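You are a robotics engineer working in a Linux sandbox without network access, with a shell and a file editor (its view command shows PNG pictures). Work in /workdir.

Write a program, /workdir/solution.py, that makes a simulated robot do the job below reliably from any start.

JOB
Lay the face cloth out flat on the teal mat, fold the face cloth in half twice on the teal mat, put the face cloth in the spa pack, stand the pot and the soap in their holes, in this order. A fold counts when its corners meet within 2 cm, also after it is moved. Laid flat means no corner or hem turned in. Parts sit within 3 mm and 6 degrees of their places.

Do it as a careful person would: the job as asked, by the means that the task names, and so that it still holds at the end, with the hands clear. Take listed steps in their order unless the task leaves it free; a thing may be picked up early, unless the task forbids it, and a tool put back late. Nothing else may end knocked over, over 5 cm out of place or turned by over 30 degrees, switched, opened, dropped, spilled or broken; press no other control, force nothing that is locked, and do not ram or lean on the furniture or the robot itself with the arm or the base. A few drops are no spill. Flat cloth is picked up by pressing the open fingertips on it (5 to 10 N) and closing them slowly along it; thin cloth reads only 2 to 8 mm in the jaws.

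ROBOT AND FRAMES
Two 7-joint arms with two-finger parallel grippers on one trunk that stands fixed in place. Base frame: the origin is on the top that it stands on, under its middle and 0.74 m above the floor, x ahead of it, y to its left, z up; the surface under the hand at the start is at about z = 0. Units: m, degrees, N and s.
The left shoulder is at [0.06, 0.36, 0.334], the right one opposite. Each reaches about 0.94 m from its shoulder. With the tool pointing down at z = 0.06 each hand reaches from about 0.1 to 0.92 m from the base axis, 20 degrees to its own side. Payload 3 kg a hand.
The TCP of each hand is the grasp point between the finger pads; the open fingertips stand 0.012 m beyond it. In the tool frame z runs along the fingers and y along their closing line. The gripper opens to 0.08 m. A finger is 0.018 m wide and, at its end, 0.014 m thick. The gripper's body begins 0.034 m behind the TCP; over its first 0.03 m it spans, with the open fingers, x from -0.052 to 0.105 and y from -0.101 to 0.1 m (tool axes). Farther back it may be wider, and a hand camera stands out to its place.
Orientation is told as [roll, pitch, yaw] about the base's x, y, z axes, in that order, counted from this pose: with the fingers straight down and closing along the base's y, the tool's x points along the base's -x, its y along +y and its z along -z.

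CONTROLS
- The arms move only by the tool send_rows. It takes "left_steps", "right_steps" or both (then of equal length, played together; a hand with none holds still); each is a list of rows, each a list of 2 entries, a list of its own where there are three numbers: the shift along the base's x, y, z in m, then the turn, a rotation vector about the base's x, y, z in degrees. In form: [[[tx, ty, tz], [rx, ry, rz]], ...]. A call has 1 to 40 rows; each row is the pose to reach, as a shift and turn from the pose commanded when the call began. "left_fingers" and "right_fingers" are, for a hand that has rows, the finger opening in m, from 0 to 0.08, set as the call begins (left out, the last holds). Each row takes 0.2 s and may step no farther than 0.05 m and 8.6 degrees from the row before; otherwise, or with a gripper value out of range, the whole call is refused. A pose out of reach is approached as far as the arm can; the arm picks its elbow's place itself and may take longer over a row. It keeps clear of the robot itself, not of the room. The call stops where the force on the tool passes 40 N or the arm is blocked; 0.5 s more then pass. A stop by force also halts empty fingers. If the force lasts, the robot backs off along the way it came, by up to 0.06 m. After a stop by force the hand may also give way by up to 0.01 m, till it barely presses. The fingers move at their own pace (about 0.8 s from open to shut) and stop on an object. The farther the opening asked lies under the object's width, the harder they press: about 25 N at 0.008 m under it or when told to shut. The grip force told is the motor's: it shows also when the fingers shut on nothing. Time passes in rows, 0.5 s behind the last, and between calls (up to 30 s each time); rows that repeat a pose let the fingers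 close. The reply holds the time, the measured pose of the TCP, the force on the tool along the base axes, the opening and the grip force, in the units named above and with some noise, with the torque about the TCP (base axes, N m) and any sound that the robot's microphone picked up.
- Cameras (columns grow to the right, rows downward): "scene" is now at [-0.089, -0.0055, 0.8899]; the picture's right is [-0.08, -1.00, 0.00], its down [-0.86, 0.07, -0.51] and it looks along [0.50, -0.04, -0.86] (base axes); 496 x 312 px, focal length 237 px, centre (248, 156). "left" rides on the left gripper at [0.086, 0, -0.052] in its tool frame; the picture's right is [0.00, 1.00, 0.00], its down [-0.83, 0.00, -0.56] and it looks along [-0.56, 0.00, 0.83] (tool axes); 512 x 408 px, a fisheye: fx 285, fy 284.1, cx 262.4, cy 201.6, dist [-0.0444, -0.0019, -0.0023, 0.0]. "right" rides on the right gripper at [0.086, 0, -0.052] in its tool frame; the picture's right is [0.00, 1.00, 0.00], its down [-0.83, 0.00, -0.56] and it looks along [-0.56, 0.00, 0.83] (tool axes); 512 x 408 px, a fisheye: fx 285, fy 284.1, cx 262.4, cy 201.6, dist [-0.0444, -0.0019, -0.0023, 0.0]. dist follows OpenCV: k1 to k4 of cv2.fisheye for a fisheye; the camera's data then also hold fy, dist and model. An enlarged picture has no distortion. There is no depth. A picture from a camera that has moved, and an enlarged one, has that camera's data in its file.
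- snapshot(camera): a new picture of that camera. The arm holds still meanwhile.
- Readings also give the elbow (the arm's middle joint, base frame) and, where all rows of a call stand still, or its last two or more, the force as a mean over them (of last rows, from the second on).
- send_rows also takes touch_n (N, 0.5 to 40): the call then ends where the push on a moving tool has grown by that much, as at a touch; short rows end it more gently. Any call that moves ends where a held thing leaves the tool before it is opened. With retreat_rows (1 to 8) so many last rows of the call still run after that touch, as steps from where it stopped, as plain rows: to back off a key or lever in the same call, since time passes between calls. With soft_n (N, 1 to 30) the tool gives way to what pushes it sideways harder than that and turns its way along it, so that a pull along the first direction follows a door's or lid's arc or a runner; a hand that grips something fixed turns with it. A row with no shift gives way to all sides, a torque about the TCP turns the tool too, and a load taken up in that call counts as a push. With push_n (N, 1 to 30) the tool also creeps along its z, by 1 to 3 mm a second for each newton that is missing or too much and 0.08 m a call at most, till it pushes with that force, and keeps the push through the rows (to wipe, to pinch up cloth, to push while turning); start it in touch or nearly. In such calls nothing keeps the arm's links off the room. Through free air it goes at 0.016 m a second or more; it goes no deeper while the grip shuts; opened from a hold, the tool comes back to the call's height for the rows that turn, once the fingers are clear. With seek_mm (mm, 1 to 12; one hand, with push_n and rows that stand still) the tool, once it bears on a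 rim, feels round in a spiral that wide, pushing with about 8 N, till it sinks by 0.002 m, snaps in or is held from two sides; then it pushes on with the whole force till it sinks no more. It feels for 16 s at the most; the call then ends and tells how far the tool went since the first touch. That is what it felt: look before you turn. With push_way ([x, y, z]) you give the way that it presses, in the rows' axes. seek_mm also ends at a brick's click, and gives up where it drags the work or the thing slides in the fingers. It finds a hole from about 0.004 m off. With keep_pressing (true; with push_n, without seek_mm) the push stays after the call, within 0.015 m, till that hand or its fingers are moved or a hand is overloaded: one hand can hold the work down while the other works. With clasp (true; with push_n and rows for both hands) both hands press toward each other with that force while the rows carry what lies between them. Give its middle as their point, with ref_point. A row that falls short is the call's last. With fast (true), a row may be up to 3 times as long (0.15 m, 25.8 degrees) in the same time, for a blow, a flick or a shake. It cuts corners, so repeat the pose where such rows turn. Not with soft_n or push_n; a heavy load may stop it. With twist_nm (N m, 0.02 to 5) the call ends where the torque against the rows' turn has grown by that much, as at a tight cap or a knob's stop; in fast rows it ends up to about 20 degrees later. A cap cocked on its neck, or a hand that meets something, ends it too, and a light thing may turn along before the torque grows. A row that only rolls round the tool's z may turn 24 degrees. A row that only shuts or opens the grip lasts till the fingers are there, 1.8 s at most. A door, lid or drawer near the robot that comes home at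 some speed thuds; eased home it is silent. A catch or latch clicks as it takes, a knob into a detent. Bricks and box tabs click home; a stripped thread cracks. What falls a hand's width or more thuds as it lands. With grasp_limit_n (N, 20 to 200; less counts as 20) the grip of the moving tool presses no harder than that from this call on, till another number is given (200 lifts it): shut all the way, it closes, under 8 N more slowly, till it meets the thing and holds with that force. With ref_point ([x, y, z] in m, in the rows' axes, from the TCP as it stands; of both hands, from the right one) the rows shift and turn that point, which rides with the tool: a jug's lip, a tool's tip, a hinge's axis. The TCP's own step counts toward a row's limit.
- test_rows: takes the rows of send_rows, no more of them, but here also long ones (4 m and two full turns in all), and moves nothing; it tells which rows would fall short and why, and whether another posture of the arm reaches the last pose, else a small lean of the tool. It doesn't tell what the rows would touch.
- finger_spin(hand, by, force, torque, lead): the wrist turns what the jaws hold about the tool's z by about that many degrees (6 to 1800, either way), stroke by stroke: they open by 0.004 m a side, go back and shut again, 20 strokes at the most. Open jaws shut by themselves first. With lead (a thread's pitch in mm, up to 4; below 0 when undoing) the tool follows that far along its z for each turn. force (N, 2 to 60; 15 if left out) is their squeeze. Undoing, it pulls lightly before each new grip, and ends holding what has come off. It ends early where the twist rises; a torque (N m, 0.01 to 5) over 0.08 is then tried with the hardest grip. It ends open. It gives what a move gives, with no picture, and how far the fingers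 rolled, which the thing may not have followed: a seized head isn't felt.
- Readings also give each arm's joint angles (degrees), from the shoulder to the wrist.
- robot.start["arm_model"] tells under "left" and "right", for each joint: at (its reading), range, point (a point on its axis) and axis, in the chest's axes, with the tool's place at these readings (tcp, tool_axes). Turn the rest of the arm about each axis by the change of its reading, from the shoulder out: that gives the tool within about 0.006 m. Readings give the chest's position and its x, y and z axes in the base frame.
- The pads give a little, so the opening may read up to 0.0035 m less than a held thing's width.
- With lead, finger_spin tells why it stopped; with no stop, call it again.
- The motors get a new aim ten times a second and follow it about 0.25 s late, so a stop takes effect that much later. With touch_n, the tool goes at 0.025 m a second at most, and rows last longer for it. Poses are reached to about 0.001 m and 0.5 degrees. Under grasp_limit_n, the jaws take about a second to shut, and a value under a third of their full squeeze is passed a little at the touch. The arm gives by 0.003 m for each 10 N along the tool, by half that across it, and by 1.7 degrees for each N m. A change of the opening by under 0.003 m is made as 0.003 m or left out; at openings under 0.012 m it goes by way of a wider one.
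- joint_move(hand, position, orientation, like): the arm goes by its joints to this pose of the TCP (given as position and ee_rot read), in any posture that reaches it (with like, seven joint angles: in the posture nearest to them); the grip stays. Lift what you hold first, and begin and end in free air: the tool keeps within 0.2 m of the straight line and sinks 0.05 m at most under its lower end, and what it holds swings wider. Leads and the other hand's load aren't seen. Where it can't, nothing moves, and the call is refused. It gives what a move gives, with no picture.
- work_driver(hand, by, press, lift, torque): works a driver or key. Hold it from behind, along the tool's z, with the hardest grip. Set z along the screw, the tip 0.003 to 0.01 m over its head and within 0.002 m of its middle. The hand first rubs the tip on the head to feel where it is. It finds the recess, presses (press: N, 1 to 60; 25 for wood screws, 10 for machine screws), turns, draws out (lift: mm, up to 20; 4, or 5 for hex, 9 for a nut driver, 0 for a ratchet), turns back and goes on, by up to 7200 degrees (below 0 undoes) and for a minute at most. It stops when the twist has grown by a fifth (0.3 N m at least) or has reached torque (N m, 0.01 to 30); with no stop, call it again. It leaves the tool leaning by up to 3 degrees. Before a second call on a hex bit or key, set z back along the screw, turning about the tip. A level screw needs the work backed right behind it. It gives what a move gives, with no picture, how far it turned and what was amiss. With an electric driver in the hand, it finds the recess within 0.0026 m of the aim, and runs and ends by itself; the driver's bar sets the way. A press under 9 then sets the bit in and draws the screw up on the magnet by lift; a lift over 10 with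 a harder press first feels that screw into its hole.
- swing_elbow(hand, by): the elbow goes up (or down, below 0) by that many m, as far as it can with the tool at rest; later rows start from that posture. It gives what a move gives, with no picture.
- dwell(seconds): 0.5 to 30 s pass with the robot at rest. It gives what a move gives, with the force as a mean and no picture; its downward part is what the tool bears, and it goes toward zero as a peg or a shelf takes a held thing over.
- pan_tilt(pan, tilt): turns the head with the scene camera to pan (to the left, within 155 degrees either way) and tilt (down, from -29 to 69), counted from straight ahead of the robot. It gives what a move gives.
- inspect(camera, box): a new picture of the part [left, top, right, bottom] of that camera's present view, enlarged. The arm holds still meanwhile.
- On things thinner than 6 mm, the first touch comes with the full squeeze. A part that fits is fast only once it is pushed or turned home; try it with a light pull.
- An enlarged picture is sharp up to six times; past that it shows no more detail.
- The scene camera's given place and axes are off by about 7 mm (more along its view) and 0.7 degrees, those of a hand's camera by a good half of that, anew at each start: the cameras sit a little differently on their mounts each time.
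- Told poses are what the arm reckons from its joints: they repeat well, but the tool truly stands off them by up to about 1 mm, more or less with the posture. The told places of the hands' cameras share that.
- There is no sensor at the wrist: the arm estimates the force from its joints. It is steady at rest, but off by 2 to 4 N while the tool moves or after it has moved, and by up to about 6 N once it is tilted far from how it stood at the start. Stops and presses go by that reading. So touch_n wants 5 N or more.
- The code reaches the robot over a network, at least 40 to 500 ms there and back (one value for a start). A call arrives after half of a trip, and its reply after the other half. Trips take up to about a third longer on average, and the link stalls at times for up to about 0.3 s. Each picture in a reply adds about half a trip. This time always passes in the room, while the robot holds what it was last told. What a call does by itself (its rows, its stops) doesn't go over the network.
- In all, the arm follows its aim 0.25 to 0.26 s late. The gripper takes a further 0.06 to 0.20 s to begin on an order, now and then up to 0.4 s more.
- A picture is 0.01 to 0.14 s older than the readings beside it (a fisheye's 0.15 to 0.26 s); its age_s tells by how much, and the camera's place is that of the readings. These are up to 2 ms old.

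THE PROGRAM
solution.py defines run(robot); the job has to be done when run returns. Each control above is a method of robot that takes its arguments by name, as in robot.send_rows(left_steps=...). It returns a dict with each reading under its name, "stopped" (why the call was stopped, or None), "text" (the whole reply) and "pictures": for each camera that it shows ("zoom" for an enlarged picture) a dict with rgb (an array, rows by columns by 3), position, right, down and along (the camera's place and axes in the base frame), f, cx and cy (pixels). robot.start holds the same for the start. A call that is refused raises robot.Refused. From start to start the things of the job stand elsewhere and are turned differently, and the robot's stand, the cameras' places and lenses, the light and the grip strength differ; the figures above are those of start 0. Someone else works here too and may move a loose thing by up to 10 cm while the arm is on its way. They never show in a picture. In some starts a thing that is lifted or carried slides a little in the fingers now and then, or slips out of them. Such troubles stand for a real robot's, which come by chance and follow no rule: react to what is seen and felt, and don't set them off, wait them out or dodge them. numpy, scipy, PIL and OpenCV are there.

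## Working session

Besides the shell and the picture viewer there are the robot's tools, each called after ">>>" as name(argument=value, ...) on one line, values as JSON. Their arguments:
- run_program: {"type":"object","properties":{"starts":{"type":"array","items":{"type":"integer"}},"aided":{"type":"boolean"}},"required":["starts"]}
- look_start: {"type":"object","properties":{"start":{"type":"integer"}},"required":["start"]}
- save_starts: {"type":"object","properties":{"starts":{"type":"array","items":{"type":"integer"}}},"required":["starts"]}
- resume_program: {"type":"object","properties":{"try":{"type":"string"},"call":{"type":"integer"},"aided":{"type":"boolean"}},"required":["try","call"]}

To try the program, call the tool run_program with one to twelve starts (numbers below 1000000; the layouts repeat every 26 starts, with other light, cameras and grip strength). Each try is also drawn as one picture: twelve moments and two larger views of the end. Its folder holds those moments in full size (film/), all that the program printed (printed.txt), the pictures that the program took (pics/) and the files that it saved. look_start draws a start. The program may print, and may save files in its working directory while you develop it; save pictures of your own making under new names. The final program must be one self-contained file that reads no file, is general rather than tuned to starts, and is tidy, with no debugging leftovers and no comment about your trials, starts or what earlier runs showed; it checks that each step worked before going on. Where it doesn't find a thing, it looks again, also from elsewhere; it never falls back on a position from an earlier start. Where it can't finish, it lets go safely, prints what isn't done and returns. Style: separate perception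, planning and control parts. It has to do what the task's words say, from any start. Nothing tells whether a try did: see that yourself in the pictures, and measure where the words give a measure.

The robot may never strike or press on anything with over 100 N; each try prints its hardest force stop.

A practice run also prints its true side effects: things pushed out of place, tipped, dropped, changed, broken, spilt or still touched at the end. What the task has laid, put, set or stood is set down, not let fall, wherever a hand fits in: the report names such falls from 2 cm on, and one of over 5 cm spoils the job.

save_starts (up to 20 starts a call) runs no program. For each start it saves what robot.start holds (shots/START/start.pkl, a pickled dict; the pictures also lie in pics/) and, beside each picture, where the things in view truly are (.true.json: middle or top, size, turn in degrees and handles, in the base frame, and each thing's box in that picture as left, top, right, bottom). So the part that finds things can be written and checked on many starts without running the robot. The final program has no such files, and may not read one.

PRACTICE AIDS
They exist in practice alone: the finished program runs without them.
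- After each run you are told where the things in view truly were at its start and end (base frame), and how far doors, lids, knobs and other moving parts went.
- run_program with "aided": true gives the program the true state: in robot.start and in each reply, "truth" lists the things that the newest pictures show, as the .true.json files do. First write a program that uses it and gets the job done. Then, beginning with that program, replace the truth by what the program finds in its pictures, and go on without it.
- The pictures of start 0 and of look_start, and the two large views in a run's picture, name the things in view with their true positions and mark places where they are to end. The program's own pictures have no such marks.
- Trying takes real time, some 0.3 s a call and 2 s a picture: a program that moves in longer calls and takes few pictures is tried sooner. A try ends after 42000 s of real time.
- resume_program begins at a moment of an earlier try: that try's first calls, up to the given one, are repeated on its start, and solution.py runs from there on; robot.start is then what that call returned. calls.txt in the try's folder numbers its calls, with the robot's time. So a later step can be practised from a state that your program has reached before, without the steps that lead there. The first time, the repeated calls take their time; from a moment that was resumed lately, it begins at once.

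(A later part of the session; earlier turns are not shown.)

>>> run_program(starts=[0,1,2], aided=true)

```text
start 0: the program ran to its end; ended at 16 s after 12 calls; force stops 0; side effects: none; picture: runs/036_start0/film.png
truly, at the start (base frame, m): face cloth middle [0.298, -0.378, 0.018], its own corners [[0.174, -0.421, 0.016], [0.349, -0.494, 0.007], [0.415, -0.358, 0.007], [0.242, -0.256, 0.011]], 40% lying open; teal mat top [0.5, -0.11, 0.0], turned 90.0 degrees; spa pack top [0.576, 0.206, 0.004], turned 85.0 degrees; spa pack middle [0.579, 0.244, 0.018], turned 85.0 degrees; night cream pot middle [0.403, 0.186, 0.016], turned 102.0 degrees; boxed soap middle [0.375, 0.302, 0.014], turned 14.0 degrees; face cloth tray middle [0.3, -0.377, 0.02], turned 67.0 degrees
truly, at the end (base frame, m): face cloth middle [0.298, -0.378, 0.018], its own corners [[0.174, -0.421, 0.016], [0.349, -0.494, 0.007], [0.415, -0.358, 0.007], [0.242, -0.256, 0.011]], 40% lying open; teal mat top [0.5, -0.11, 0.0], turned 90.0 degrees; spa pack top [0.576, 0.206, 0.004], turned 85.0 degrees; spa pack middle [0.579, 0.244, 0.018], turned 85.0 degrees; night cream pot middle [0.403, 0.186, 0.016], turned 102.0 degrees; boxed soap middle [0.375, 0.302, 0.014], turned 14.0 degrees; face cloth tray middle [0.3, -0.377, 0.02], turned 67.0 degrees

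start 1: the program ran to its end; ended at 19 s after 12 calls; force stops 0; side effects: none; picture: runs/036_start1/film.png
truly, at the start (base frame, m): face cloth middle [0.292, -0.282, 0.018], its own corners [[0.208, -0.384, 0.016], [0.396, -0.355, 0.007], [0.381, -0.204, 0.007], [0.181, -0.207, 0.011]], 40% lying open; teal mat top [0.5, -0.01, 0.0], turned 90.0 degrees; spa pack top [0.567, 0.307, 0.004], turned 90.0 degrees; spa pack middle [0.567, 0.345, 0.018], turned 90.0 degrees; night cream pot middle [0.375, 0.287, 0.016], turned 88.0 degrees; boxed soap middle [0.387, 0.362, 0.014], turned 117.0 degrees
truly, at the end (base frame, m): face cloth middle [0.292, -0.282, 0.018], its own corners [[0.208, -0.384, 0.016], [0.396, -0.355, 0.007], [0.381, -0.204, 0.007], [0.181, -0.207, 0.011]], 40% lying open; teal mat top [0.5, -0.01, 0.0], turned 90.0 degrees; spa pack top [0.567, 0.307, 0.004], turned 90.0 degrees; spa pack middle [0.567, 0.345, 0.018], turned 90.0 degrees; night cream pot middle [0.375, 0.287, 0.016], turned 88.0 degrees; boxed soap middle [0.387, 0.362, 0.014], turned 117.0 degrees; face cloth tray middle [0.292, -0.28, 0.02], turned 99.0 degrees

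start 2: the program ran to its end; ended at 15 s after 12 calls; force stops 0; side effects: none; picture: runs/036_start2/film.png
truly, at the start (base frame, m): face cloth middle [0.415, -0.277, 0.018], its own corners [[0.288, -0.312, 0.016], [0.457, -0.397, 0.007], [0.533, -0.265, 0.007], [0.367, -0.152, 0.011]], 40% lying open; teal mat top [0.5, -0.06, 0.0], turned 90.0 degrees; spa pack top [0.545, 0.489, 0.004], turned -81.0 degrees; spa pack middle [0.551, 0.451, 0.018], turned -81.0 degrees; night cream pot middle [0.418, 0.243, 0.016], turned 101.0 degrees; boxed soap middle [0.347, 0.32, 0.014], turned -52.0 degrees; face cloth tray middle [0.416, -0.276, 0.02], turned 64.0 degrees
truly, at the end (base frame, m): face cloth middle [0.415, -0.277, 0.018], its own corners [[0.288, -0.312, 0.016], [0.457, -0.397, 0.007], [0.533, -0.265, 0.007], [0.367, -0.152, 0.011]], 40% lying open; teal mat top [0.5, -0.06, 0.0], turned 90.0 degrees; spa pack top [0.545, 0.489, 0.004], turned -81.0 degrees; spa pack middle [0.551, 0.451, 0.018], turned -81.0 degrees; night cream pot middle [0.418, 0.243, 0.016], turned 101.0 degrees; boxed soap middle [0.347, 0.32, 0.014], turned -52.0 degrees; face cloth tray middle [0.416, -0.276, 0.02], turned 64.0 degrees
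```

```bash
cd /workdir; cat runs/036_start*/log.txt | cut -c1-260
```

```text
   2    3.0 test 52 True
   3    6.2 hung {'left': array([  0.3452,   0.127 ,   0.1735, -90.    ,   0.    , -51.6   ]), 'right': array([ 0.3447, -0.1376,  0.1734, 89.9   , -0.3   , 52.    ])} [8.7, 13.2, 19.3, 130.6, 18.4, 84.3, -70.5] [9.1, 12.5, 17.6, 131.4, 18.3, 84.7, -72.0]
   6    8.6 test 35 True
  10   13.6 stow True True
   2    3.1 test 52 True
   3    6.4 hung {'left': array([ 3.448e-01,  7.190e-02,  1.730e-01, -9.010e+01,  1.000e-01,
       -5.210e+01]), 'right': array([ 0.3449, -0.1913,  0.1735, 89.8   ,  0.1   , 52.    ])} [12.7, 17.6, 20.9, 125.0, 20.9, 84.2, -65.8] [3.3, 9.6, 17.6, 135.3, 14.4, 85.2, -75.7]
   6    9.0 test 35 True
  10   15.8 stow True True
   2    3.1 test 52 True
   3    6.0 hung {'left': array([ 3.447e-01,  1.170e-02,  1.737e-01, -8.960e+01,  3.000e-01,
       -5.200e+01]), 'right': array([ 0.3447, -0.2515,  0.1737, 89.9   ,  0.1   , 51.7   ])} [9.9, 23.8, 29.9, 118.6, 20.6, 82.6, -58.1] [11.5, 6.6, 2.3, 138.6, 10.6, 85.7, -81.9]
   6    8.1 test 35 True
   9   12.8    TXT test_rows left hand would fall short: row 1 (row 1: the arm is stretched; short by 0.007 m and 7.0 degrees; another posture of the arm reaches the last pose)
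  10   12.8 stow False True
  11   14.8    TXT send_rows left hand out of reach, approached as far as the arm can: row 6 (row 6: the arm is stretched; short by 0.002 m and 7.0 degrees)
```

```bash
cd /workdir && ls src src/parts tools && wc -l src/parts/* src/x36.py && cat src/x36.py && cat src/parts/f_job.py
```

```text
src:
common.py
first.py
lab.py
p1.py
p10.py
p11.py
p2.py
p3.py
p4.py
p5.py
p6.py
p7.py
p8.py
p9.py
parts
parts21
parts26
parts27
parts31
parts32
parts35
probe_base.py
t.py
x21.py
x22.py
x26.py
x27.py
x31.py
x32.py
x33.py
x35.py
x36.py
xcommon.py
xp.py
xr.py
xt.py

src/parts:
a_head.py
b_see.py
c_cloth.py
d_plan.py
e_arms.py
f_job.py
z_dev.py

tools:
build.sh
corners.py
dry.py
film.py
folds.py
geo.py
lab.sh
last.sh
lay.sh
looks.py
mont.py
off.py
oldset.py
plans.py
res.sh
stacks.py
strips.py
trans.py
zooms.py
  149 src/parts/a_head.py
  320 src/parts/b_see.py
  157 src/parts/c_cloth.py
  311 src/parts/d_plan.py
  339 src/parts/e_arms.py
  446 src/parts/f_job.py
  133 src/parts/z_dev.py
   22 src/x36.py
 1877 total


# ---- experiment 36 ----
DEV['round'] = 0
class Late(Exception): pass
_fold_once, _stow, _check, _again, _part = ClothWork.fold_once, ClothWork.stow, ClothWork.check_stowed, Lookout.cloth, PartWork.carry_out
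def fold_once(self, outline, corners):
    DEV['round'] += 1; v = ((0.0035, 35, 0.07), (0.0035, 52, 0.05))[(DEV['start'] + DEV['round']) % 2]; say('VAR fold1', v)
    return _fold_once(self, outline, corners, *v)
def stow(self, place, side):
    lean = (25, 40)[(DEV['start'] // 2 + DEV['round']) % 2]; say('VAR stow', lean)
    return _stow(self, place, side, lean)
def check(self, *a):
    _check(self, *a)
    if self.arms.state['t'] < 380: raise Setback('forced redo')
def cloth(self, near):
    if self.arms.state['t'] > 720 and DEV['tag'] != 'fold_twice': raise Late('out of time')
    return _again(self, near)
def part(self):
    if self.arms.state['t'] > 800: raise Late('out of time')
    _part(self)
ClothWork.fold_once, ClothWork.stow, ClothWork.check_stowed, Lookout.cloth, PartWork.carry_out = fold_once, stow, check, cloth, part


# ======================================================================================
# The job
# ======================================================================================

class ClothWork:
    """Takes the cloth from its tray to the pack."""
    LAYS = 20
    GAPS = (0.018, 0.018, 0.0185, 0.019, 0.0195, 0.023)

    def __init__(self, arms, lookout):
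        self.arms, self.lookout = arms, lookout
        self.chance = np.random.default_rng(0)
        self.site = self.tray = self.pack = None
        self.tray_moved, self.tray_pushed = np.zeros(2), False
        self.last_held = []

    def choose_site(self):
        """A place near the mat's middle that leaves the fingers room beside the pack."""
        (x, y), self.pack = self.lookout.mat.centre, self.lookout.pack()
        beside_pack = self.pack.world(box_corners(PACK))[:, 1].min() - 0.195
        self.site = np.array([x, np.clip(beside_pack, y - 0.02, y + 0.01)])

    def see_tray(self):
        """Find the tray and note how far the last push took it; gives the cloth's outline if it is in there."""
        before = self.tray
        self.tray, cloth = self.lookout.tray()
        if self.tray_pushed:
            self.tray_moved += self.tray.centre - before.centre
        self.tray_pushed = False
        return cloth

    def shove_tray(self, wanted, tolerance):
        """Move the tray till the shift that is still wanted is small; gives the cloth's outline if it is in there."""
        cloth = self.see_tray()
        for _ in range(3):
            shift = wanted()
            if length(shift) < tolerance:
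                break
            path = shove_path(self.tray, shift)
            self.arms.visit('left', at_height(path[0], 0.065)['left'], 0.08)
            if not self.arms.feel_down(['left'], path[0]['left'][2]):
                self.tray_pushed = True
                self.lookout.last_seen['tray'] = replace(self.tray, centre=self.tray.centre + shift)
                with suppress(Setback):
                    self.arms.move(path, 0.02)
            cloth = self.see_tray()
        return cloth

    def clear_tray(self):
        return self.shove_tray(lambda: clearing_shift(self.tray, self.site), 0.011)

    def restore_tray(self):
        if length(self.tray_moved) > 0.025:
            self.shove_tray(lambda: -self.tray_moved, 0.025)
        if length(self.tray_moved) > 0.045:
            raise Setback('the tray is not back in its place')

    def set_down(self):
        """Lay whatever the hands still hold of the cloth on the mat."""
        holding = [hand for hand in HANDS if self.arms.holds(hand)]
        if holding:
            hand, other = holding[0], HANDS[holding[0] == 'left']
            with suppress(Setback):
                self.arms.stay([other], 1, 0.05)
                self.arms.park([other])
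            with suppress(Setback):
                self.drape(hand)

    def drape(self, hand):
        *lift, lay = draping_path(hand, self.arms.pose(hand), self.site)
        try:
            self.arms.carry(lift)
            self.arms.move([lay], 0.035)
        finally:
            self.let_go([hand])

    def let_go(self, hands, opening=0.05):
        self.arms.stay(hands, 1, opening)
        self.last_held = [self.arms.pose(hand)[:2] for hand in hands]

    def stretch(self, widest):
        """Draw the hands apart till the cloth between them is taut; gives the gap to keep."""
        left, right = self.arms.where(HANDS).values()
        self.arms.move([abreast((left + right)[:2] / 2, widest, left[2])], 0.005, touch_n=6)
        return length((self.arms.pose('left') - self.arms.pose('right'))[:2]) - 0.004

    def lay(self, way, gap, inset, release):
        start, *path = laying_path(self.site, way, gap, inset, release)
        self.arms.carry([start])
        self.arms.move(path, 0.035)
        self.let_go(HANDS)

    def first_in_reach(self, paths):
        return next((path for path in paths if self.arms.can_follow(path)), None)

    def take_near_corner(self, near, far, opening):
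        """The left hand takes the cloth's corner in the tray's near left angle, if it can reach it."""
        arms, tray = self.arms, self.tray
        arms.park(['right'])
        route = self.first_in_reach(arms.route({'left': pose(near, 0.02, tray.yaw + turn, pitch)})
                                    for turn, pitch in ((-90, 0), (90, 0), (-90, 20), (90, -15)))
        if route is None:
            arms.park(['left'])
            return
        arms.travel(at_height(route[-1], 0.12), opening)
        outline = cloth_in_tray(arms.look('left'), tray)
        if outline is None or length(tray_grip(tray, outline, 1) - near) > 0.025:
            raise Setback('the cloth has moved')
        arms.pinch(route[-1], opening, inward=tray.centre)
        pulls = [[at_height(route[-1], 0.07), {'left': pose(aside_of(near, far), 0.10, tray.yaw - turn)}]
                 for turn in (110, 150, 190, 250)]
        arms.carry(self.first_in_reach(pulls) or pulls[0], 0.03)

    def take_far_corner(self, far, opening):
        arms, tray = self.arms, self.tray
        arms.travel({'right': pose(far - tray.axes[1] * 0.03, 0.16, tray.yaw + 90)}, opening)
        outline = cloth_in_tray(arms.look('right'), tray)
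        if outline and length(tray_grip(tray, outline, -1) - far) < 0.04:
            far = tray_grip(tray, outline, -1)
        arms.pinch({'right': pose(far, 0, tray.yaw + 90)}, opening, inward=tray.centre)
        arms.carry([at_height(arms.where(['right']), 0.10)], 0.03)

    def lay_from_tray(self):
        """Take the two corners at the tray's left side, one after the other, and lay the cloth out."""
        outline = self.clear_tray()
        if outline is None:
            raise Setback('the cloth is not in the tray')
        near, far = tray_grip(self.tray, outline, 1), tray_grip(self.tray, outline, -1)
        self.take_near_corner(near, far, 0.036)
        self.take_far_corner(far, 0.04)
        if not self.arms.holds('left'):
            self.set_down()
            return
        left, right = (each[:2] for each in self.arms.where(HANDS).values())
        middle, gap, line = (left + right) / 2, length(left - right), nearest_turn(heading(left - right), 150)
        self.arms.carry([abreast(middle + (0.03, 0.04), gap, 0.22, line - 15),
                         abreast(middle + (0.05, 0.08), gap, 0.34, max(90, line - 35)),
                         abreast(self.site - X * 0.14, gap, 0.34)])
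        self.lay(1, self.stretch(0.29), 0.04, 0.065)

    def walls(self):
        return np.vstack([self.tray.world(box_outline(TRAY)[0]), self.pack.world(box_outline(PACK)[0])])

    def lay_again(self, outline, attempt, opening=0.036):
        """Take the cloth by what looks like a hem and lay it anew; failing that, draw it out by one corner."""
        arms = self.arms
        options = holds(outline, opening, self.walls(), self.last_held, lambda: self.chance.uniform(0, 0.3 * attempt))
        for hold in itertools.islice(options, 4 if outline.size[0] > 0.2 else 0):
            if arms.can_follow(arms.route(at_height(hold.waypoint, 0.02)) + lifting_path(hold, self.site)):
                self.last_held = [hold.left, hold.right]
                arms.pinch(hold.waypoint, opening, inward=outline.box.centre)
                hold = replace(hold, left=arms.pose('left')[:2], right=arms.pose('right')[:2])
                arms.carry(lifting_path(hold, self.site))
                gap = length(hold.left - hold.right) if hold.is_hem else self.stretch(0.31)
                self.lay(hold.laying_way, gap, 0.003 + opening / 2, 0.05)
                return
        self.draw_out(outline)

    def draw_out(self, outline, opening=0.036):
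        for spot, jaw_line in loose_spots(outline, opening, self.walls(), lambda: self.chance.uniform(0, 0.15)):
            hand = 'left' if spot[1] > self.site[1] - 0.12 else 'right'
            grip = {hand: pose(spot, 0.02, natural_yaw(hand, spot, heading(jaw_line) - 90, 180))}
            self.arms.make_way_for([hand])
            if self.arms.can_follow(self.arms.route(grip)):
                self.arms.pinch(grip, opening, inward=outline.box.centre)
                self.drape(hand)
                return
        raise Setback('the cloth lies out of reach')

    def lies_on_site(self, corners):
        frame = square_frame(corners)
        return abs(frame.yaw) < 20 and all(self.lookout.mat.covers(corner, (MAT, MAT)) for corner in corners)

    def flatten(self, outline):
        """Lay the cloth out till it is seen to lie flat on the mat; gives its outline and corners."""
        areas = []
        for attempt in itertools.count():
            corners = outline and flat_corners(outline, 0.004 * (attempt > 3))
            if corners is not None and self.lies_on_site(corners):
                return outline, corners
            if attempt == self.LAYS:
                raise Setback('the cloth does not lie flat')
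            areas.append(outline.area / CLOTH ** 2 if outline else 0)
            try:
                if outline is None or self.tray.covers(outline.box.centre, TRAY):
                    self.lay_from_tray()
                elif has_stalled(areas):
                    areas.clear()
                    self.draw_out(outline)
                else:
                    self.lay_again(outline, attempt)
            except Setback:
                self.set_down()
            outline = self.lookout.cloth(self.site)[0]

    def fold_once(self, outline, corners, bias=0.0035, lean=35, drag=0.07):
        grip, lift, lay = first_fold(outline, corners, self.site, bias, lean, drag)
        self.arms.pinch(grip, 0.04)
        self.arms.carry(lift, 0.03)
        self.arms.move(lay, 0.025)
        self.let_go(HANDS)
        self.arms.shift(HANDS, (0.05, 0, 0.002))

    def fold_twice(self, side):
        """Check the first fold and make the second; gives the frame in which the square should then lie."""
        for opening in (0.052, 0.06):
            strip = self.lookout.strip(self.site)
            check_strip(strip)
            self.arms.park(['right'])
            grip, path = second_fold(strip, side, opening)
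            try:
                self.arms.pinch(grip, opening, 10, least=0.0055)
            except Setback:
                continue
            self.arms.move(path, 0.02)
            self.let_go(['left'], opening + 0.018)
            return Frame(strip.frame.world((0, -side * 0.085)), strip.frame.yaw)
        raise Setback('the fingers do not catch both layers of the strip')

    def corners_meet(self, square, side, gap):
        return square.outline.size[0] < 0.19 and corner_gap(square, -side, self.lookout.corners(square, -side)) < gap

    def smooth(self, square, side):
        above, down, along, up = smoothing_path(square, side)
        self.arms.travel(above, 0.04)
        self.arms.move([down], 0.012)
        self.arms.move([along], 0.005)
        self.arms.move([up])

    def settle(self, place, side, gap):
        """Stroke the square smooth till its corners are seen to meet; gives its frame."""
        for strokes_left in (2, 1, 0):
            square = self.lookout.square(place)
            place = square.frame
            if not square.is_curled() and self.corners_meet(square, side, gap):
                return place
            if square.outline.size[0] > 0.19 or not strokes_left:
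                break
            self.smooth(square, side)
        raise Setback('the corners do not meet after the second fold')

    def stow(self, place, side, lean=25):
        """Take the square into the pack; gives the frame in which it should then lie."""
        self.pack = self.lookout.pack()
        bay = bay_frame(self.pack)
        grip, peel = stowing_grip(self.lookout.square(place), side)
        over, *draw = stowing_path(bay, side, lean)
        self.arms.pinch(grip, 0.08, 12, least=0.012)
        self.arms.carry([*peel, over], 0.035)
        self.arms.move(draw, 0.015)
        self.arms.unpinch('left', 0.06, -0.012 * bay.axes[0])
        return Frame(bay.centre, bay.yaw + side * 90, BAY_FLOOR)

    def check_stowed(self, place, side, gap):
        self.pack = self.lookout.pack()
        square = self.lookout.square(place)
        check_in_bay(square, self.pack)
        if not self.corners_meet(square, side, gap):
            raise Setback('the corners do not meet in the pack')

    def carry_out(self):
        """Flatten, fold, fold and stow; whatever comes out badly sends the cloth back to the first step.

        Each round allows the corners a slightly wider gap, as it is seen, than the one before.
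        """
        self.choose_site()
        trouble = None
        for gap in self.GAPS:
            outline, corners = self.flatten(trouble and self.lookout.cloth(self.site)[0])
            side = turning_side(corners)
            try:
                self.fold_once(outline, corners)
                place = self.settle(self.fold_twice(side), side, gap)
                self.check_stowed(self.stow(place, side), side, gap)
                return
            except Setback as setback:
                trouble = setback
                self.set_down()
        raise trouble


class PartWork:
    """Stands the pot or the soap in its hole."""
    TRIES = 6

    def __init__(self, arms, lookout, part):
        self.arms, self.lookout, self.part = arms, lookout, part
        self.pack = None

    def obstacles(self):
        points = [self.pack.world(box_outline(PACK)[0])]
        if self.part is POT:
            with suppress(Setback):
                points.append(self.lookout.part(SOAP).world(SOAP.outline()[0]))
        return np.vstack(points)

    def choose_grasp(self, frame, obstacles, opening):
        liked = seating_yaw(self.pack, self.part)
        for hand in HANDS:
            self.arms.make_way_for([hand])
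            for yaw in grasping_yaws(hand, self.part, frame, obstacles, opening, liked):
                first, *rest = grasping_path(hand, frame, yaw)
                if self.arms.can_follow(self.arms.route(first) + rest):
                    return hand, yaw
        raise Setback(f'the {self.part.name} is out of reach')

    def pick(self, hand, frame, yaw, opening):
        """Grasp the part; gives how it is seen to sit in the fingers."""
        arms, part = self.arms, self.part
        arms.travel(grasping_path(hand, frame, yaw)[0])
        frame, share = fit_part([arms.look(hand)], part, frame)
        if not part.is_round:
            yaw = nearest_turn(frame.yaw - 90, yaw, 180)
        arms.move(grasping_path(hand, frame, yaw)[1:2], opening=opening)
        again, share_again = fit_part([arms.look(hand)], part, frame)
        if min(share, share_again) < 0.45 or length(again.centre - frame.centre) > 0.006:
            raise Setback(f'the {part.name} has moved')
        arms.feel_down([hand], frame.z + GRIP_HEIGHT)
        if arms.pose(hand)[2] > frame.z + GRIP_HEIGHT + 0.005:
            raise Setback(f'the fingers do not fit round the {part.name}')
        arms.stay([hand], 3, 0, grasp_limit_n=20)
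        if abs(arms.width(hand) - part.size[0]) > 0.004:
            self.let_go(hand)
            raise Setback(f'the fingers missed the {part.name}')
        return self.lookout.held(hand, part)

    def sink(self):
        """Lower the part till it bears on something; gives how far it then stands above the hole's floor."""
        seated = HOLE_FLOOR + GRIP_HEIGHT
        self.arms.feel_down(['left'], seated - 0.002)
        return self.arms.pose('left')[2] - seated

    def rub_in(self):
        """Press the part down and move it to and fro along the jaws, so that an end on the rim slips off."""
        here = self.arms.pose('left')
        self.arms.send(solo('left', *[here + (*unit(here[3]) * shift, 0, 0, 0, 0)
                                      for shift in (0, 0.002, 0.004, 0.002, -0.001, -0.004, -0.002, 0)]), push_n=6)

    def insert(self, grasped):
        arms, part = self.arms, self.part
        here, yaw = arms.pose('left'), seating_yaw(self.pack, part)
        places = way_to_hole(self.pack, part, here[:2])
        arms.carry(carrying_path('left', places, here[3], yaw), 0.03)
        held = self.lookout.held('left', part)
        slide = 0.0 if held is None or grasped is None else held[0] - grasped[0]
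        goal = places[-1] - unit(yaw) * slide * (abs(slide) > 0.0025)
        arms.move(solo('left', pose(goal, 0.06, yaw)), 0.01)
        proud = self.sink()
        if proud > 0.009:
            arms.stay(['left'], 3, push_n=8, seek_mm=5)
            proud = self.sink()
        if proud > 0.003:
            self.rub_in()
            proud = self.sink()
        if proud > 0.009:
            raise Setback(f'the {part.name} does not go into its hole')
        self.let_go('left')

    def let_go(self, hand):
        self.arms.stay([hand], 3, min(self.arms.width(hand) + 0.008, 0.08))
        self.arms.rise([hand], 0.04)
        self.lookout.last_seen[self.part.name] = Frame(self.arms.pose(hand)[:2])

    def set_on_mat(self, hand):
        """Set the held part down where the left hand takes it with ease."""
        here, handy = self.arms.pose(hand), self.lookout.mat.world((-0.08, 0.08))
        places = [here[:2], handy]
        if self.pack.covers(here[:2], PACK):
            places[1:] = way_to_hole(self.pack, self.part, handy)[-2::-1]
        try:
            self.arms.carry(carrying_path(hand, places, here[3], heading(handy - SHOULDER[hand])), 0.03)
        finally:
            self.arms.feel_down([hand], GRIP_HEIGHT - 0.005)
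            self.let_go(hand)

    def is_seated(self):
        """Whether the part is seen at its hole and its top is felt to be as low as it belongs."""
        arms, part, pack = self.arms, self.part, self.pack
        hole, yaw = pack.world(part.hole), seating_yaw(pack, part)
        frame, share = fit_part([self.lookout.close_up(hole, yaw)], part, Frame(hole, pack.yaw, HOLE_FLOOR))
        if share < 0.4 or length(frame.centre - hole) > 0.008:
            return False
        top = HOLE_FLOOR + part.height + FINGERTIP
        arms.move(solo('left', pose(hole, top + 0.025, yaw)), opening=0)
        touched = arms.feel_down(['left'], top - 0.004)
        felt = arms.pose('left')[2]
        arms.rise(['left'], 0.04)
        return touched and felt < top + 0.003

    def attempt(self):
        """One go at bringing the part home; tells whether it sits in its hole afterwards."""
        part = self.part
        self.pack = self.lookout.pack()
        obstacles, frame = self.obstacles(), self.lookout.part(part)
        at_hole = length(frame.centre - self.pack.world(part.hole)) < 0.008
        if at_hole and self.is_seated():
            return True
        if not at_hole:
            self.pack = self.lookout.hole(self.pack, part)
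        in_pack = self.pack.covers(frame.centre, PACK)
        frame = replace(frame, z=max(frame.z, HOLE_FLOOR) if in_pack else 0.0)
        opening = part.size[0] + (0.01 if in_pack else 0.018)
        hand, yaw = self.choose_grasp(frame, obstacles, opening)
        grasped = self.pick(hand, frame, yaw, opening)
        if hand == 'right' or at_hole:
            self.set_on_mat(hand)
            return False
        self.insert(grasped)
        return self.is_seated()

    def carry_out(self):
        trouble = Setback(f'the {self.part.name} does not sit in its hole')
        for _ in range(self.TRIES):
            try:
                if self.attempt():
                    return
            except Setback as setback:
                trouble = setback
                for hand in filter(self.arms.holds, HANDS):
                    with suppress(Setback):
                        self.set_on_mat(hand)
        raise trouble


def work_through(*steps):
    """Do the steps in their order; where one fails, stop and tell what is left undone."""
    for index, (name, step) in enumerate(steps):
        try:
            step()
        except Exception as trouble:
            print(f'Not done: {name} ({trouble})', *(f'Not done: {later}' for later, _ in steps[index + 1:]), sep='\n')
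            return


def run(robot):
    arms = Arms(robot)
    lookout = Lookout(arms)
    cloth = ClothWork(arms, lookout)
    work_through(('find the mat', lookout.survey),
                 ('lay out, fold and stow the cloth', cloth.carry_out),
                 ('stand the pot in its hole', PartWork(arms, lookout, POT).carry_out),
                 ('stand the soap in its hole', PartWork(arms, lookout, SOAP).carry_out))
    work_through(('put the tray back', cloth.restore_tray))
    work_through(('take the hands clear', arms.park))
```

```bash
cd /workdir && cat src/parts/z_dev.py && cat src/parts/a_head.py && cat tools/build.sh
```

```text
# ---- development wrapper (not part of the program) ----
import os, pickle, time, traceback
DEV = dict(n=0, rec=[], tag='', truth={}, log=open('log.txt', 'w'), arms=None, start=int(os.getcwd().split('start')[-1]))
def say(*a):
    t = DEV['arms'].state['t'] if DEV['arms'] else 0
    DEV['log'].write(f"{DEV['n']:4d} {t:6.1f} " + ' '.join(str(x) for x in a) + '\n'); DEV['log'].flush()
def mm(v): return np.round(np.asarray(v, float) * 1000).astype(int).tolist()
def true(name, key='centre'): return next((t for t in DEV['truth'] if t['name'] == name and key in t), None)
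def cloth_truth():
    t = true('face cloth')
    if not t: return ''
    c = np.array(t['own_corners']); xy = c[:, :2]
    far = max(length(a - b) for a in xy for b in xy)
    if t['lies_open'] > 0.65: d = 'sides %s mid %s' % (mm([length(xy[i] - xy[i - 1]) for i in range(4)]), mm(xy.mean(0)))
    elif far > 0.1: d = 'c0-c3 %s c1-c2 %s' % (mm(c[0] - c[3]), mm(c[1] - c[2]))
    else: d = 'x %s y %s z %s SPREAD %d' % (mm(xy[:, 0] - xy[:, 0].mean()), mm(xy[:, 1] - xy[:, 1].mean()), mm(c[:, 2]), round(far * 1000))
    return 'TRUE open %.2f top %d %s' % (t['lies_open'], t['top_z'] * 1000, d)
_call = Arms.call
def call(self, control, **kw):
    DEV['arms'] = self; DEV['n'] += 1
    r = _call(self, control, **kw)
    if r.get('pictures'):
        DEV['truth'] = r.get('truth') or []
        cam = kw.get('camera')
        DEV['rec'].append(dict(n=DEV['n'], t=self.state['t'], control=control, camera=cam, tag=DEV['tag'], truth=DEV['truth'], width=self.width('left'),
                               pose=self.pose(cam) if cam in HANDS else None))
    for l in r['text'].split('\n'):
        if l and not l.startswith(('t:', 'left_', 'right_', 'left j', 'right j', 'chest', 'head', 'truth', 'stops so far', 'every row')) and 'changed by as much' not in l and control not in ('snapshot', 'inspect'):
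            say('   TXT', control, l[:170])
    return r
Arms.call = call
_init = Setback.__init__
_print = print
def print(*a, **k): _print(*a, **k); say('PRINT', *a); e = traceback.format_exc(); 'Setback' in e.split('\n')[-2] or say('ERROR', e)
def _sinit(self, *a): _init(self, *a); say('SETBACK', *a)
Setback.__init__ = _sinit
def dump():
    pickle.dump(dict(rec=DEV['rec'], notes=DEV.get('notes', []), cams={k: (c.cast, c.mount) for k, c in DEV['arms'].cameras.items()}), open('rec.pkl', 'wb'))
def wrap(cls, name, after=None, tag=False):
    f = getattr(cls, name)
    def g(self, *a, **k):
        if tag: DEV['tag'] = name; say('>>', name)
        r = f(self, *a, **k)
        if after:
            try: after(self, r, *a, **k)
            except Setback: raise
            except Exception: say('DEVERR', traceback.format_exc())
        return r
    setattr(cls, name, g)
def fr(f): return '%s %.1f z%.1f' % (np.round(f.centre * 1000, 1).tolist(), f.yaw, f.z * 1000)
def tr(name):
    t = true(name); return 'TRUE %s %s tilt %s foot %s' % (mm(t['centre'][:2]), t['yaw'], t['tilt'], t['foot_top_z'][0]) if t else ''
FULL = {'pot': 'night cream pot', 'soap': 'boxed soap'}
def zoom(view, cam, point, half):
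    px = view.project(raised(point + box_corners((2 * half, 2 * half)), 0.012)); lo, hi = px.min(0), px.max(0)
    box = [int(max(lo[0], 0)), int(max(lo[1], 0)), int(min(hi[0], 511)), int(min(hi[1], 407))]
    if box[2] - box[0] > 20 and box[3] - box[1] > 20: DEV['arms'].call('inspect', camera=cam, box=box)
def stack_text(s): return 'size %s area %.3f at %s' % (mm(s.outline.size), s.outline.area / 0.09, fr(s.frame))
def after_cloth(self, r, *a):
    o = r[0]
    say('cloth area %.3f' % (o.area / 0.09), 'corners', [(mm(c.point), round(c.angle)) for c in o.corners], 'flat' if flat_corners(o) is not None else '', cloth_truth()); dump()
def after_square(self, s, guess):
    say('stack', 5 if guess.z else 4, stack_text(s), 'CURLED' if s.is_curled() else '', cloth_truth())
    if true('face cloth'): log_square('pack' if guess.z else 'mat', s.frame, DEV['side'])
    dump()
def after_strip(self, s, *a):
    say('RES fold1', stack_text(s), 'w', mm([s.extent(0, 1, l) + s.extent(0, -1, l) for l in (0.12, -0.12)]), cloth_truth())
    if true('face cloth'): log_strip('final', s.frame, DEV['side'])
def after_pinch(self, r, grip, *a, **k):
    say('pinch', *['%s %s w%.1f g%.0f' % (h[0], mm(self.pose(h)[:3]), self.width(h) * 1000, self.state[h + '_grip_force']) for h in grip])
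wrap(Lookout, 'survey', lambda s, r: say('mat', fr(s.mat), true('teal mat', 'top')), True)
wrap(Lookout, 'pack', lambda s, r: say('pack', fr(r), tr('spa pack')))
wrap(Lookout, 'hole', lambda s, r, p, part: say('hole', fr(r), 'same' if r is p else '', tr('spa pack')))
wrap(Lookout, 'tray', lambda s, r: say('tray', fr(r[0]), bool(r[1]), tr('face cloth tray')))
wrap(Lookout, 'part', lambda s, r, p: say(p.name, fr(r), tr(FULL[p.name])))
wrap(Lookout, 'held', lambda s, r, h, p: say('held', None if r is None else np.round(r * 1000, 1), 'tcp', np.round(s.arms.pose(h)[:4] * [1000, 1000, 1000, 1], 1).tolist(), tr(FULL[p.name])))
def after_corners(self, r, stack, side):
    hands = {"left": side}
    DEV.setdefault('notes', []).append(dict(n=DEV['n'], kind='corners', count=len(r), centre=stack.frame.centre, yaw=stack.frame.yaw, top=stack.top, hands=dict(hands), tips={h: stack.frame.world(stack.tip(s)) for h, s in hands.items()}, order=DEV.get('order'), layers=DEV.get('layers'))); dump()
wrap(Lookout, 'corners', after_corners)
wrap(Lookout, 'cloth', after_cloth); wrap(Lookout, 'square', after_square); wrap(Lookout, 'strip', after_strip); wrap(Arms, 'pinch', after_pinch)
wrap(Arms, 'feel_down', lambda s, r, hands, floor: DEV['tag'] in ('insert', 'is_seated', 'pick') and say('felt', r, round(s.pose(hands[0])[2] * 1000, 1), 'torque', s.state[hands[0] + '_torque']))
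wrap(Arms, 'gather', lambda s, r, hands, p: say('gather', *['%s %s w%.1f g%.0f' % (h[0], mm(s.pose(h)[:3]), s.width(h) * 1000, s.state[h + '_grip_force']) for h in hands]))
wrap(Arms, 'carry', lambda s, r, path, *a: say('carried', *['%s w%.1f g%.0f' % (h[0], s.width(h) * 1000, s.state[h + '_grip_force']) for h in path[0]]))
for _n in ('lay_from_tray', 'lay_again', 'draw_out', 'drape', 'restore_tray'): wrap(ClothWork, _n, None, True)
wrap(ClothWork, 'stretch', lambda s, r, w: say('stretched', mm(r)))
def after_flat(s, r, *a):
    say('RES flat', cloth_truth()); side = DEV['side'] = turning_side(r[1])
    if true('face cloth'):
        name, best = note_class(-1); DEV['layers'] = DEV['order'][::side]; say('CLASS', name, 'side', side, 'best', best)
wrap(ClothWork, 'flatten', after_flat)
for _n in ('fold_once', 'fold_twice', 'smooth', 'stow'): wrap(ClothWork, _n, None, True)
wrap(ClothWork, 'check_stowed', lambda s, r, *a: say('RES ACCEPTED', tr('spa pack')))
_gap = corner_gap
def corner_gap(*a):
    g = _gap(*a); say('GAP %.1f' % (g * 1000)); return g
wrap(PartWork, 'set_on_mat', None, True); wrap(PartWork, 'rub_in', lambda s, r: say('rubbed')); wrap(Arms, 'unwind', None, True); wrap(PartWork, 'pick', None, True); wrap(PartWork, 'insert', None, True)
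def after_seated(s, r):
    t, p = true(FULL[s.part.name]), true('spa pack')
    say('RES seated', s.part.name, r, tr(FULL[s.part.name]), t and p and np.round((Frame(np.array(p['centre'][:2]), p['yaw']).local(t['centre'][:2]) - s.part.hole) * 1000, 1)); dump()
wrap(PartWork, 'is_seated', after_seated, True)


# ---- experiment helpers ----
def own():
    t = true('face cloth')
    if not t: raise Setback('no truth')
    return np.array(t['own_corners'])
def offsets(frame, side):
    q = own()[DEV['layers']]; d = (q[:, :2] - q[1, :2]) @ frame.axes.T * (1, -side)
    return q, d, max(length(a - b) for a in d for b in d)
def log_square(tag, frame, side):
    q, d, S = offsets(frame, side)
    say('LAY %-7s top %2d at %s x %s u %s z %s S %d' % (tag, true('face cloth')['top_z'] * 1000, mm(frame.local(q[1, :2]) * (1, -side)), mm(d[:, 0]), mm(d[:, 1]), mm(q[:, 2]), round(S * 1000)))
    return S
def log_strip(tag, frame, side):
    br, tr, tl, bl = own()[DEV['order']][:, :2]; M = frame.axes; e = {1: M @ (bl - tl), -1: M @ (br - tr)}
    say('STR %-22s %s top %2d side %d bottom %s moving %s still %s' % (tag, ''.join(map(str, DEV['order'])), true('face cloth')['top_z'] * 1000, side, mm(frame.local((bl + br) / 2) * (1, side)), mm(e[side] * (1, side)), mm(e[-side] * (1, side))))
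    return e[side] * (1, side), e[-side] * (1, side)
def note_class(way):
    c = own(); d = (c[:, :2] - c[:, :2].mean(0)) * way; f = lambda a, b: int(np.argmax(d @ (a, b)))
    order = DEV['order'] = [f(-1, -1), f(1, -1), f(1, 1), f(-1, 1)]; name = ''.join(map(str, order))
    return name, (1 if name in ('1230', '3012', '3210', '1032') else -1)
_run = run
def run(robot):
    t0 = time.time()
    try: _run(robot)
    except Exception: say('ERROR', traceback.format_exc()); raise
    finally:
        say('END real %d s' % (time.time() - t0))
        if DEV['arms']: dump()
"""Lay the face cloth flat, fold it twice, put it in the spa pack, then stand the pot and the soap in it."""
import itertools
from contextlib import suppress
from dataclasses import dataclass, field, replace
from functools import cached_property

import cv2
import numpy as np
from scipy.ndimage import gaussian_filter1d, gaussian_gradient_magnitude, map_coordinates, maximum_filter1d
from scipy.optimize import least_squares
from scipy.spatial.transform import Rotation

# Sizes of the things, in metres. The first of two lengths runs along the thing's heading.
MAT = 0.39
CLOTH = 0.30
LAYER = 0.006
TRAY, TRAY_RIM = (0.19, 0.21), 0.04
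PACK, PACK_RIM = (0.286, 0.212), 0.035
BAY, BAY_FLOOR = (-0.038, 0.0), 0.004
INSERT_TOP, HOLE_FLOOR = 0.022, 0.008
LID = 0.009

HANDS = ('left', 'right')
SHOULDER = {'left': np.array([0.06, 0.36]), 'right': np.array([0.06, -0.36])}
WORKSPACE = ((0.12, 0.74), (-0.62, 0.72))


class Setback(Exception):
    """A step did not come off."""


# ======================================================================================
# Plane geometry
# ======================================================================================

def unit(degrees):
    return np.array([np.cos(np.radians(degrees)), np.sin(np.radians(degrees))])


def heading(vector):
    return float(np.degrees(np.arctan2(vector[1], vector[0])))


def length(vector):
    return float(np.linalg.norm(vector))


def direction(vector):
    return np.asarray(vector, float) / max(length(vector), 1e-9)


def left_of(vector):
    return np.array([-vector[1], vector[0]])


def nearest_turn(angle, target, period=360):
    """The angle, changed by whole periods to lie nearest to the target."""
    return target + (angle - target + period / 2) % period - period / 2


def raised(points, z):
    points = np.asarray(points, float)
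    return np.concatenate([points, np.broadcast_to(z, points.shape[:-1])[..., None]], -1)


@dataclass(frozen=True)
class Frame:
    """Where a thing stands, how it is turned, and the height of its foot."""
    centre: np.ndarray
    yaw: float = 0.0
    z: float = 0.0

    @property
    def axes(self):
        return np.array([unit(self.yaw), unit(self.yaw + 90)])

    def world(self, local):
        return self.centre + np.asarray(local, float) @ self.axes

    def local(self, world):
        return (np.asarray(world, float) - self.centre) @ self.axes.T

    def covers(self, point, size):
        return bool((np.abs(self.local(point)) < np.asarray(size) / 2).all())


def outermost(points, degrees):
    return points[np.argmax(points @ unit(degrees))]


def clearance(point, obstacles):
    return float(np.linalg.norm(obstacles - point, axis=1).min())


def box_corners(size):
    return np.array([(1, 1), (-1, 1), (-1, -1), (1, -1)]) * np.asarray(size) / 2


def box_outline(size, at=(0, 0), margin=0.003, step=0.003):
    """Points along the sides of a rectangle, and their outward normals."""
    points, normals = [], []
    corners = box_corners(size) + at
    for a, b in zip(corners, np.roll(corners, -1, 0)):
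        along = np.arange(margin, length(b - a) - margin + 1e-9, step)
        points += [a + direction(b - a) * s for s in along]
        normals += [-left_of(direction(b - a))] * len(along)
    return np.array(points), np.array(normals)


def round_outline(diameter, at=(0, 0)):
    normals = np.array([unit(angle) for angle in range(0, 360, 6)])
    return normals * diameter / 2 + at, normals


def enclosing_box(points):
    """The smallest rectangle round the points, as a frame along its longer side, and its size."""
    centre, size, angle = cv2.minAreaRect(np.asarray(points, np.float32) * 1000)
    if size[0] < size[1]:
        size, angle = size[::-1], angle + 90
    return Frame(np.array(centre) / 1000, angle), np.array(size) / 1000


@dataclass(frozen=True)
class Part:
    """A thing that is to stand in a hole of the pack. The jaw line, from the pack's heading, has room there."""
    name: str
    colour: str
    size: tuple
    height: float
    hole: tuple
    hole_size: tuple
    jaw_line: float

    @property
    def is_round(self):
        return self.size[0] == self.size[1]

    def outline(self):
        return round_outline(self.size[0]) if self.is_round else box_outline(self.size, step=0.002)

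    def hole_outline(self):
        if self.is_round:
            return round_outline(self.hole_size[0], self.hole)
        return box_outline(self.hole_size, self.hole, step=0.002)


POT = Part('pot', 'blue', (0.035, 0.035), 0.032, (0.1033, -0.0516), (0.039, 0.039), 90)
SOAP = Part('soap', 'yellow', (0.033, 0.085), 0.027, (0.1033, 0.036), (0.037, 0.089), 0)

#!/bin/bash
# build.sh [extra files]: solution.py = parts a..y + extras
cd /workdir; cat src/parts/[a-y]_*.py "$@" > solution.py; python3 -m py_compile solution.py && wc -l solution.py
```

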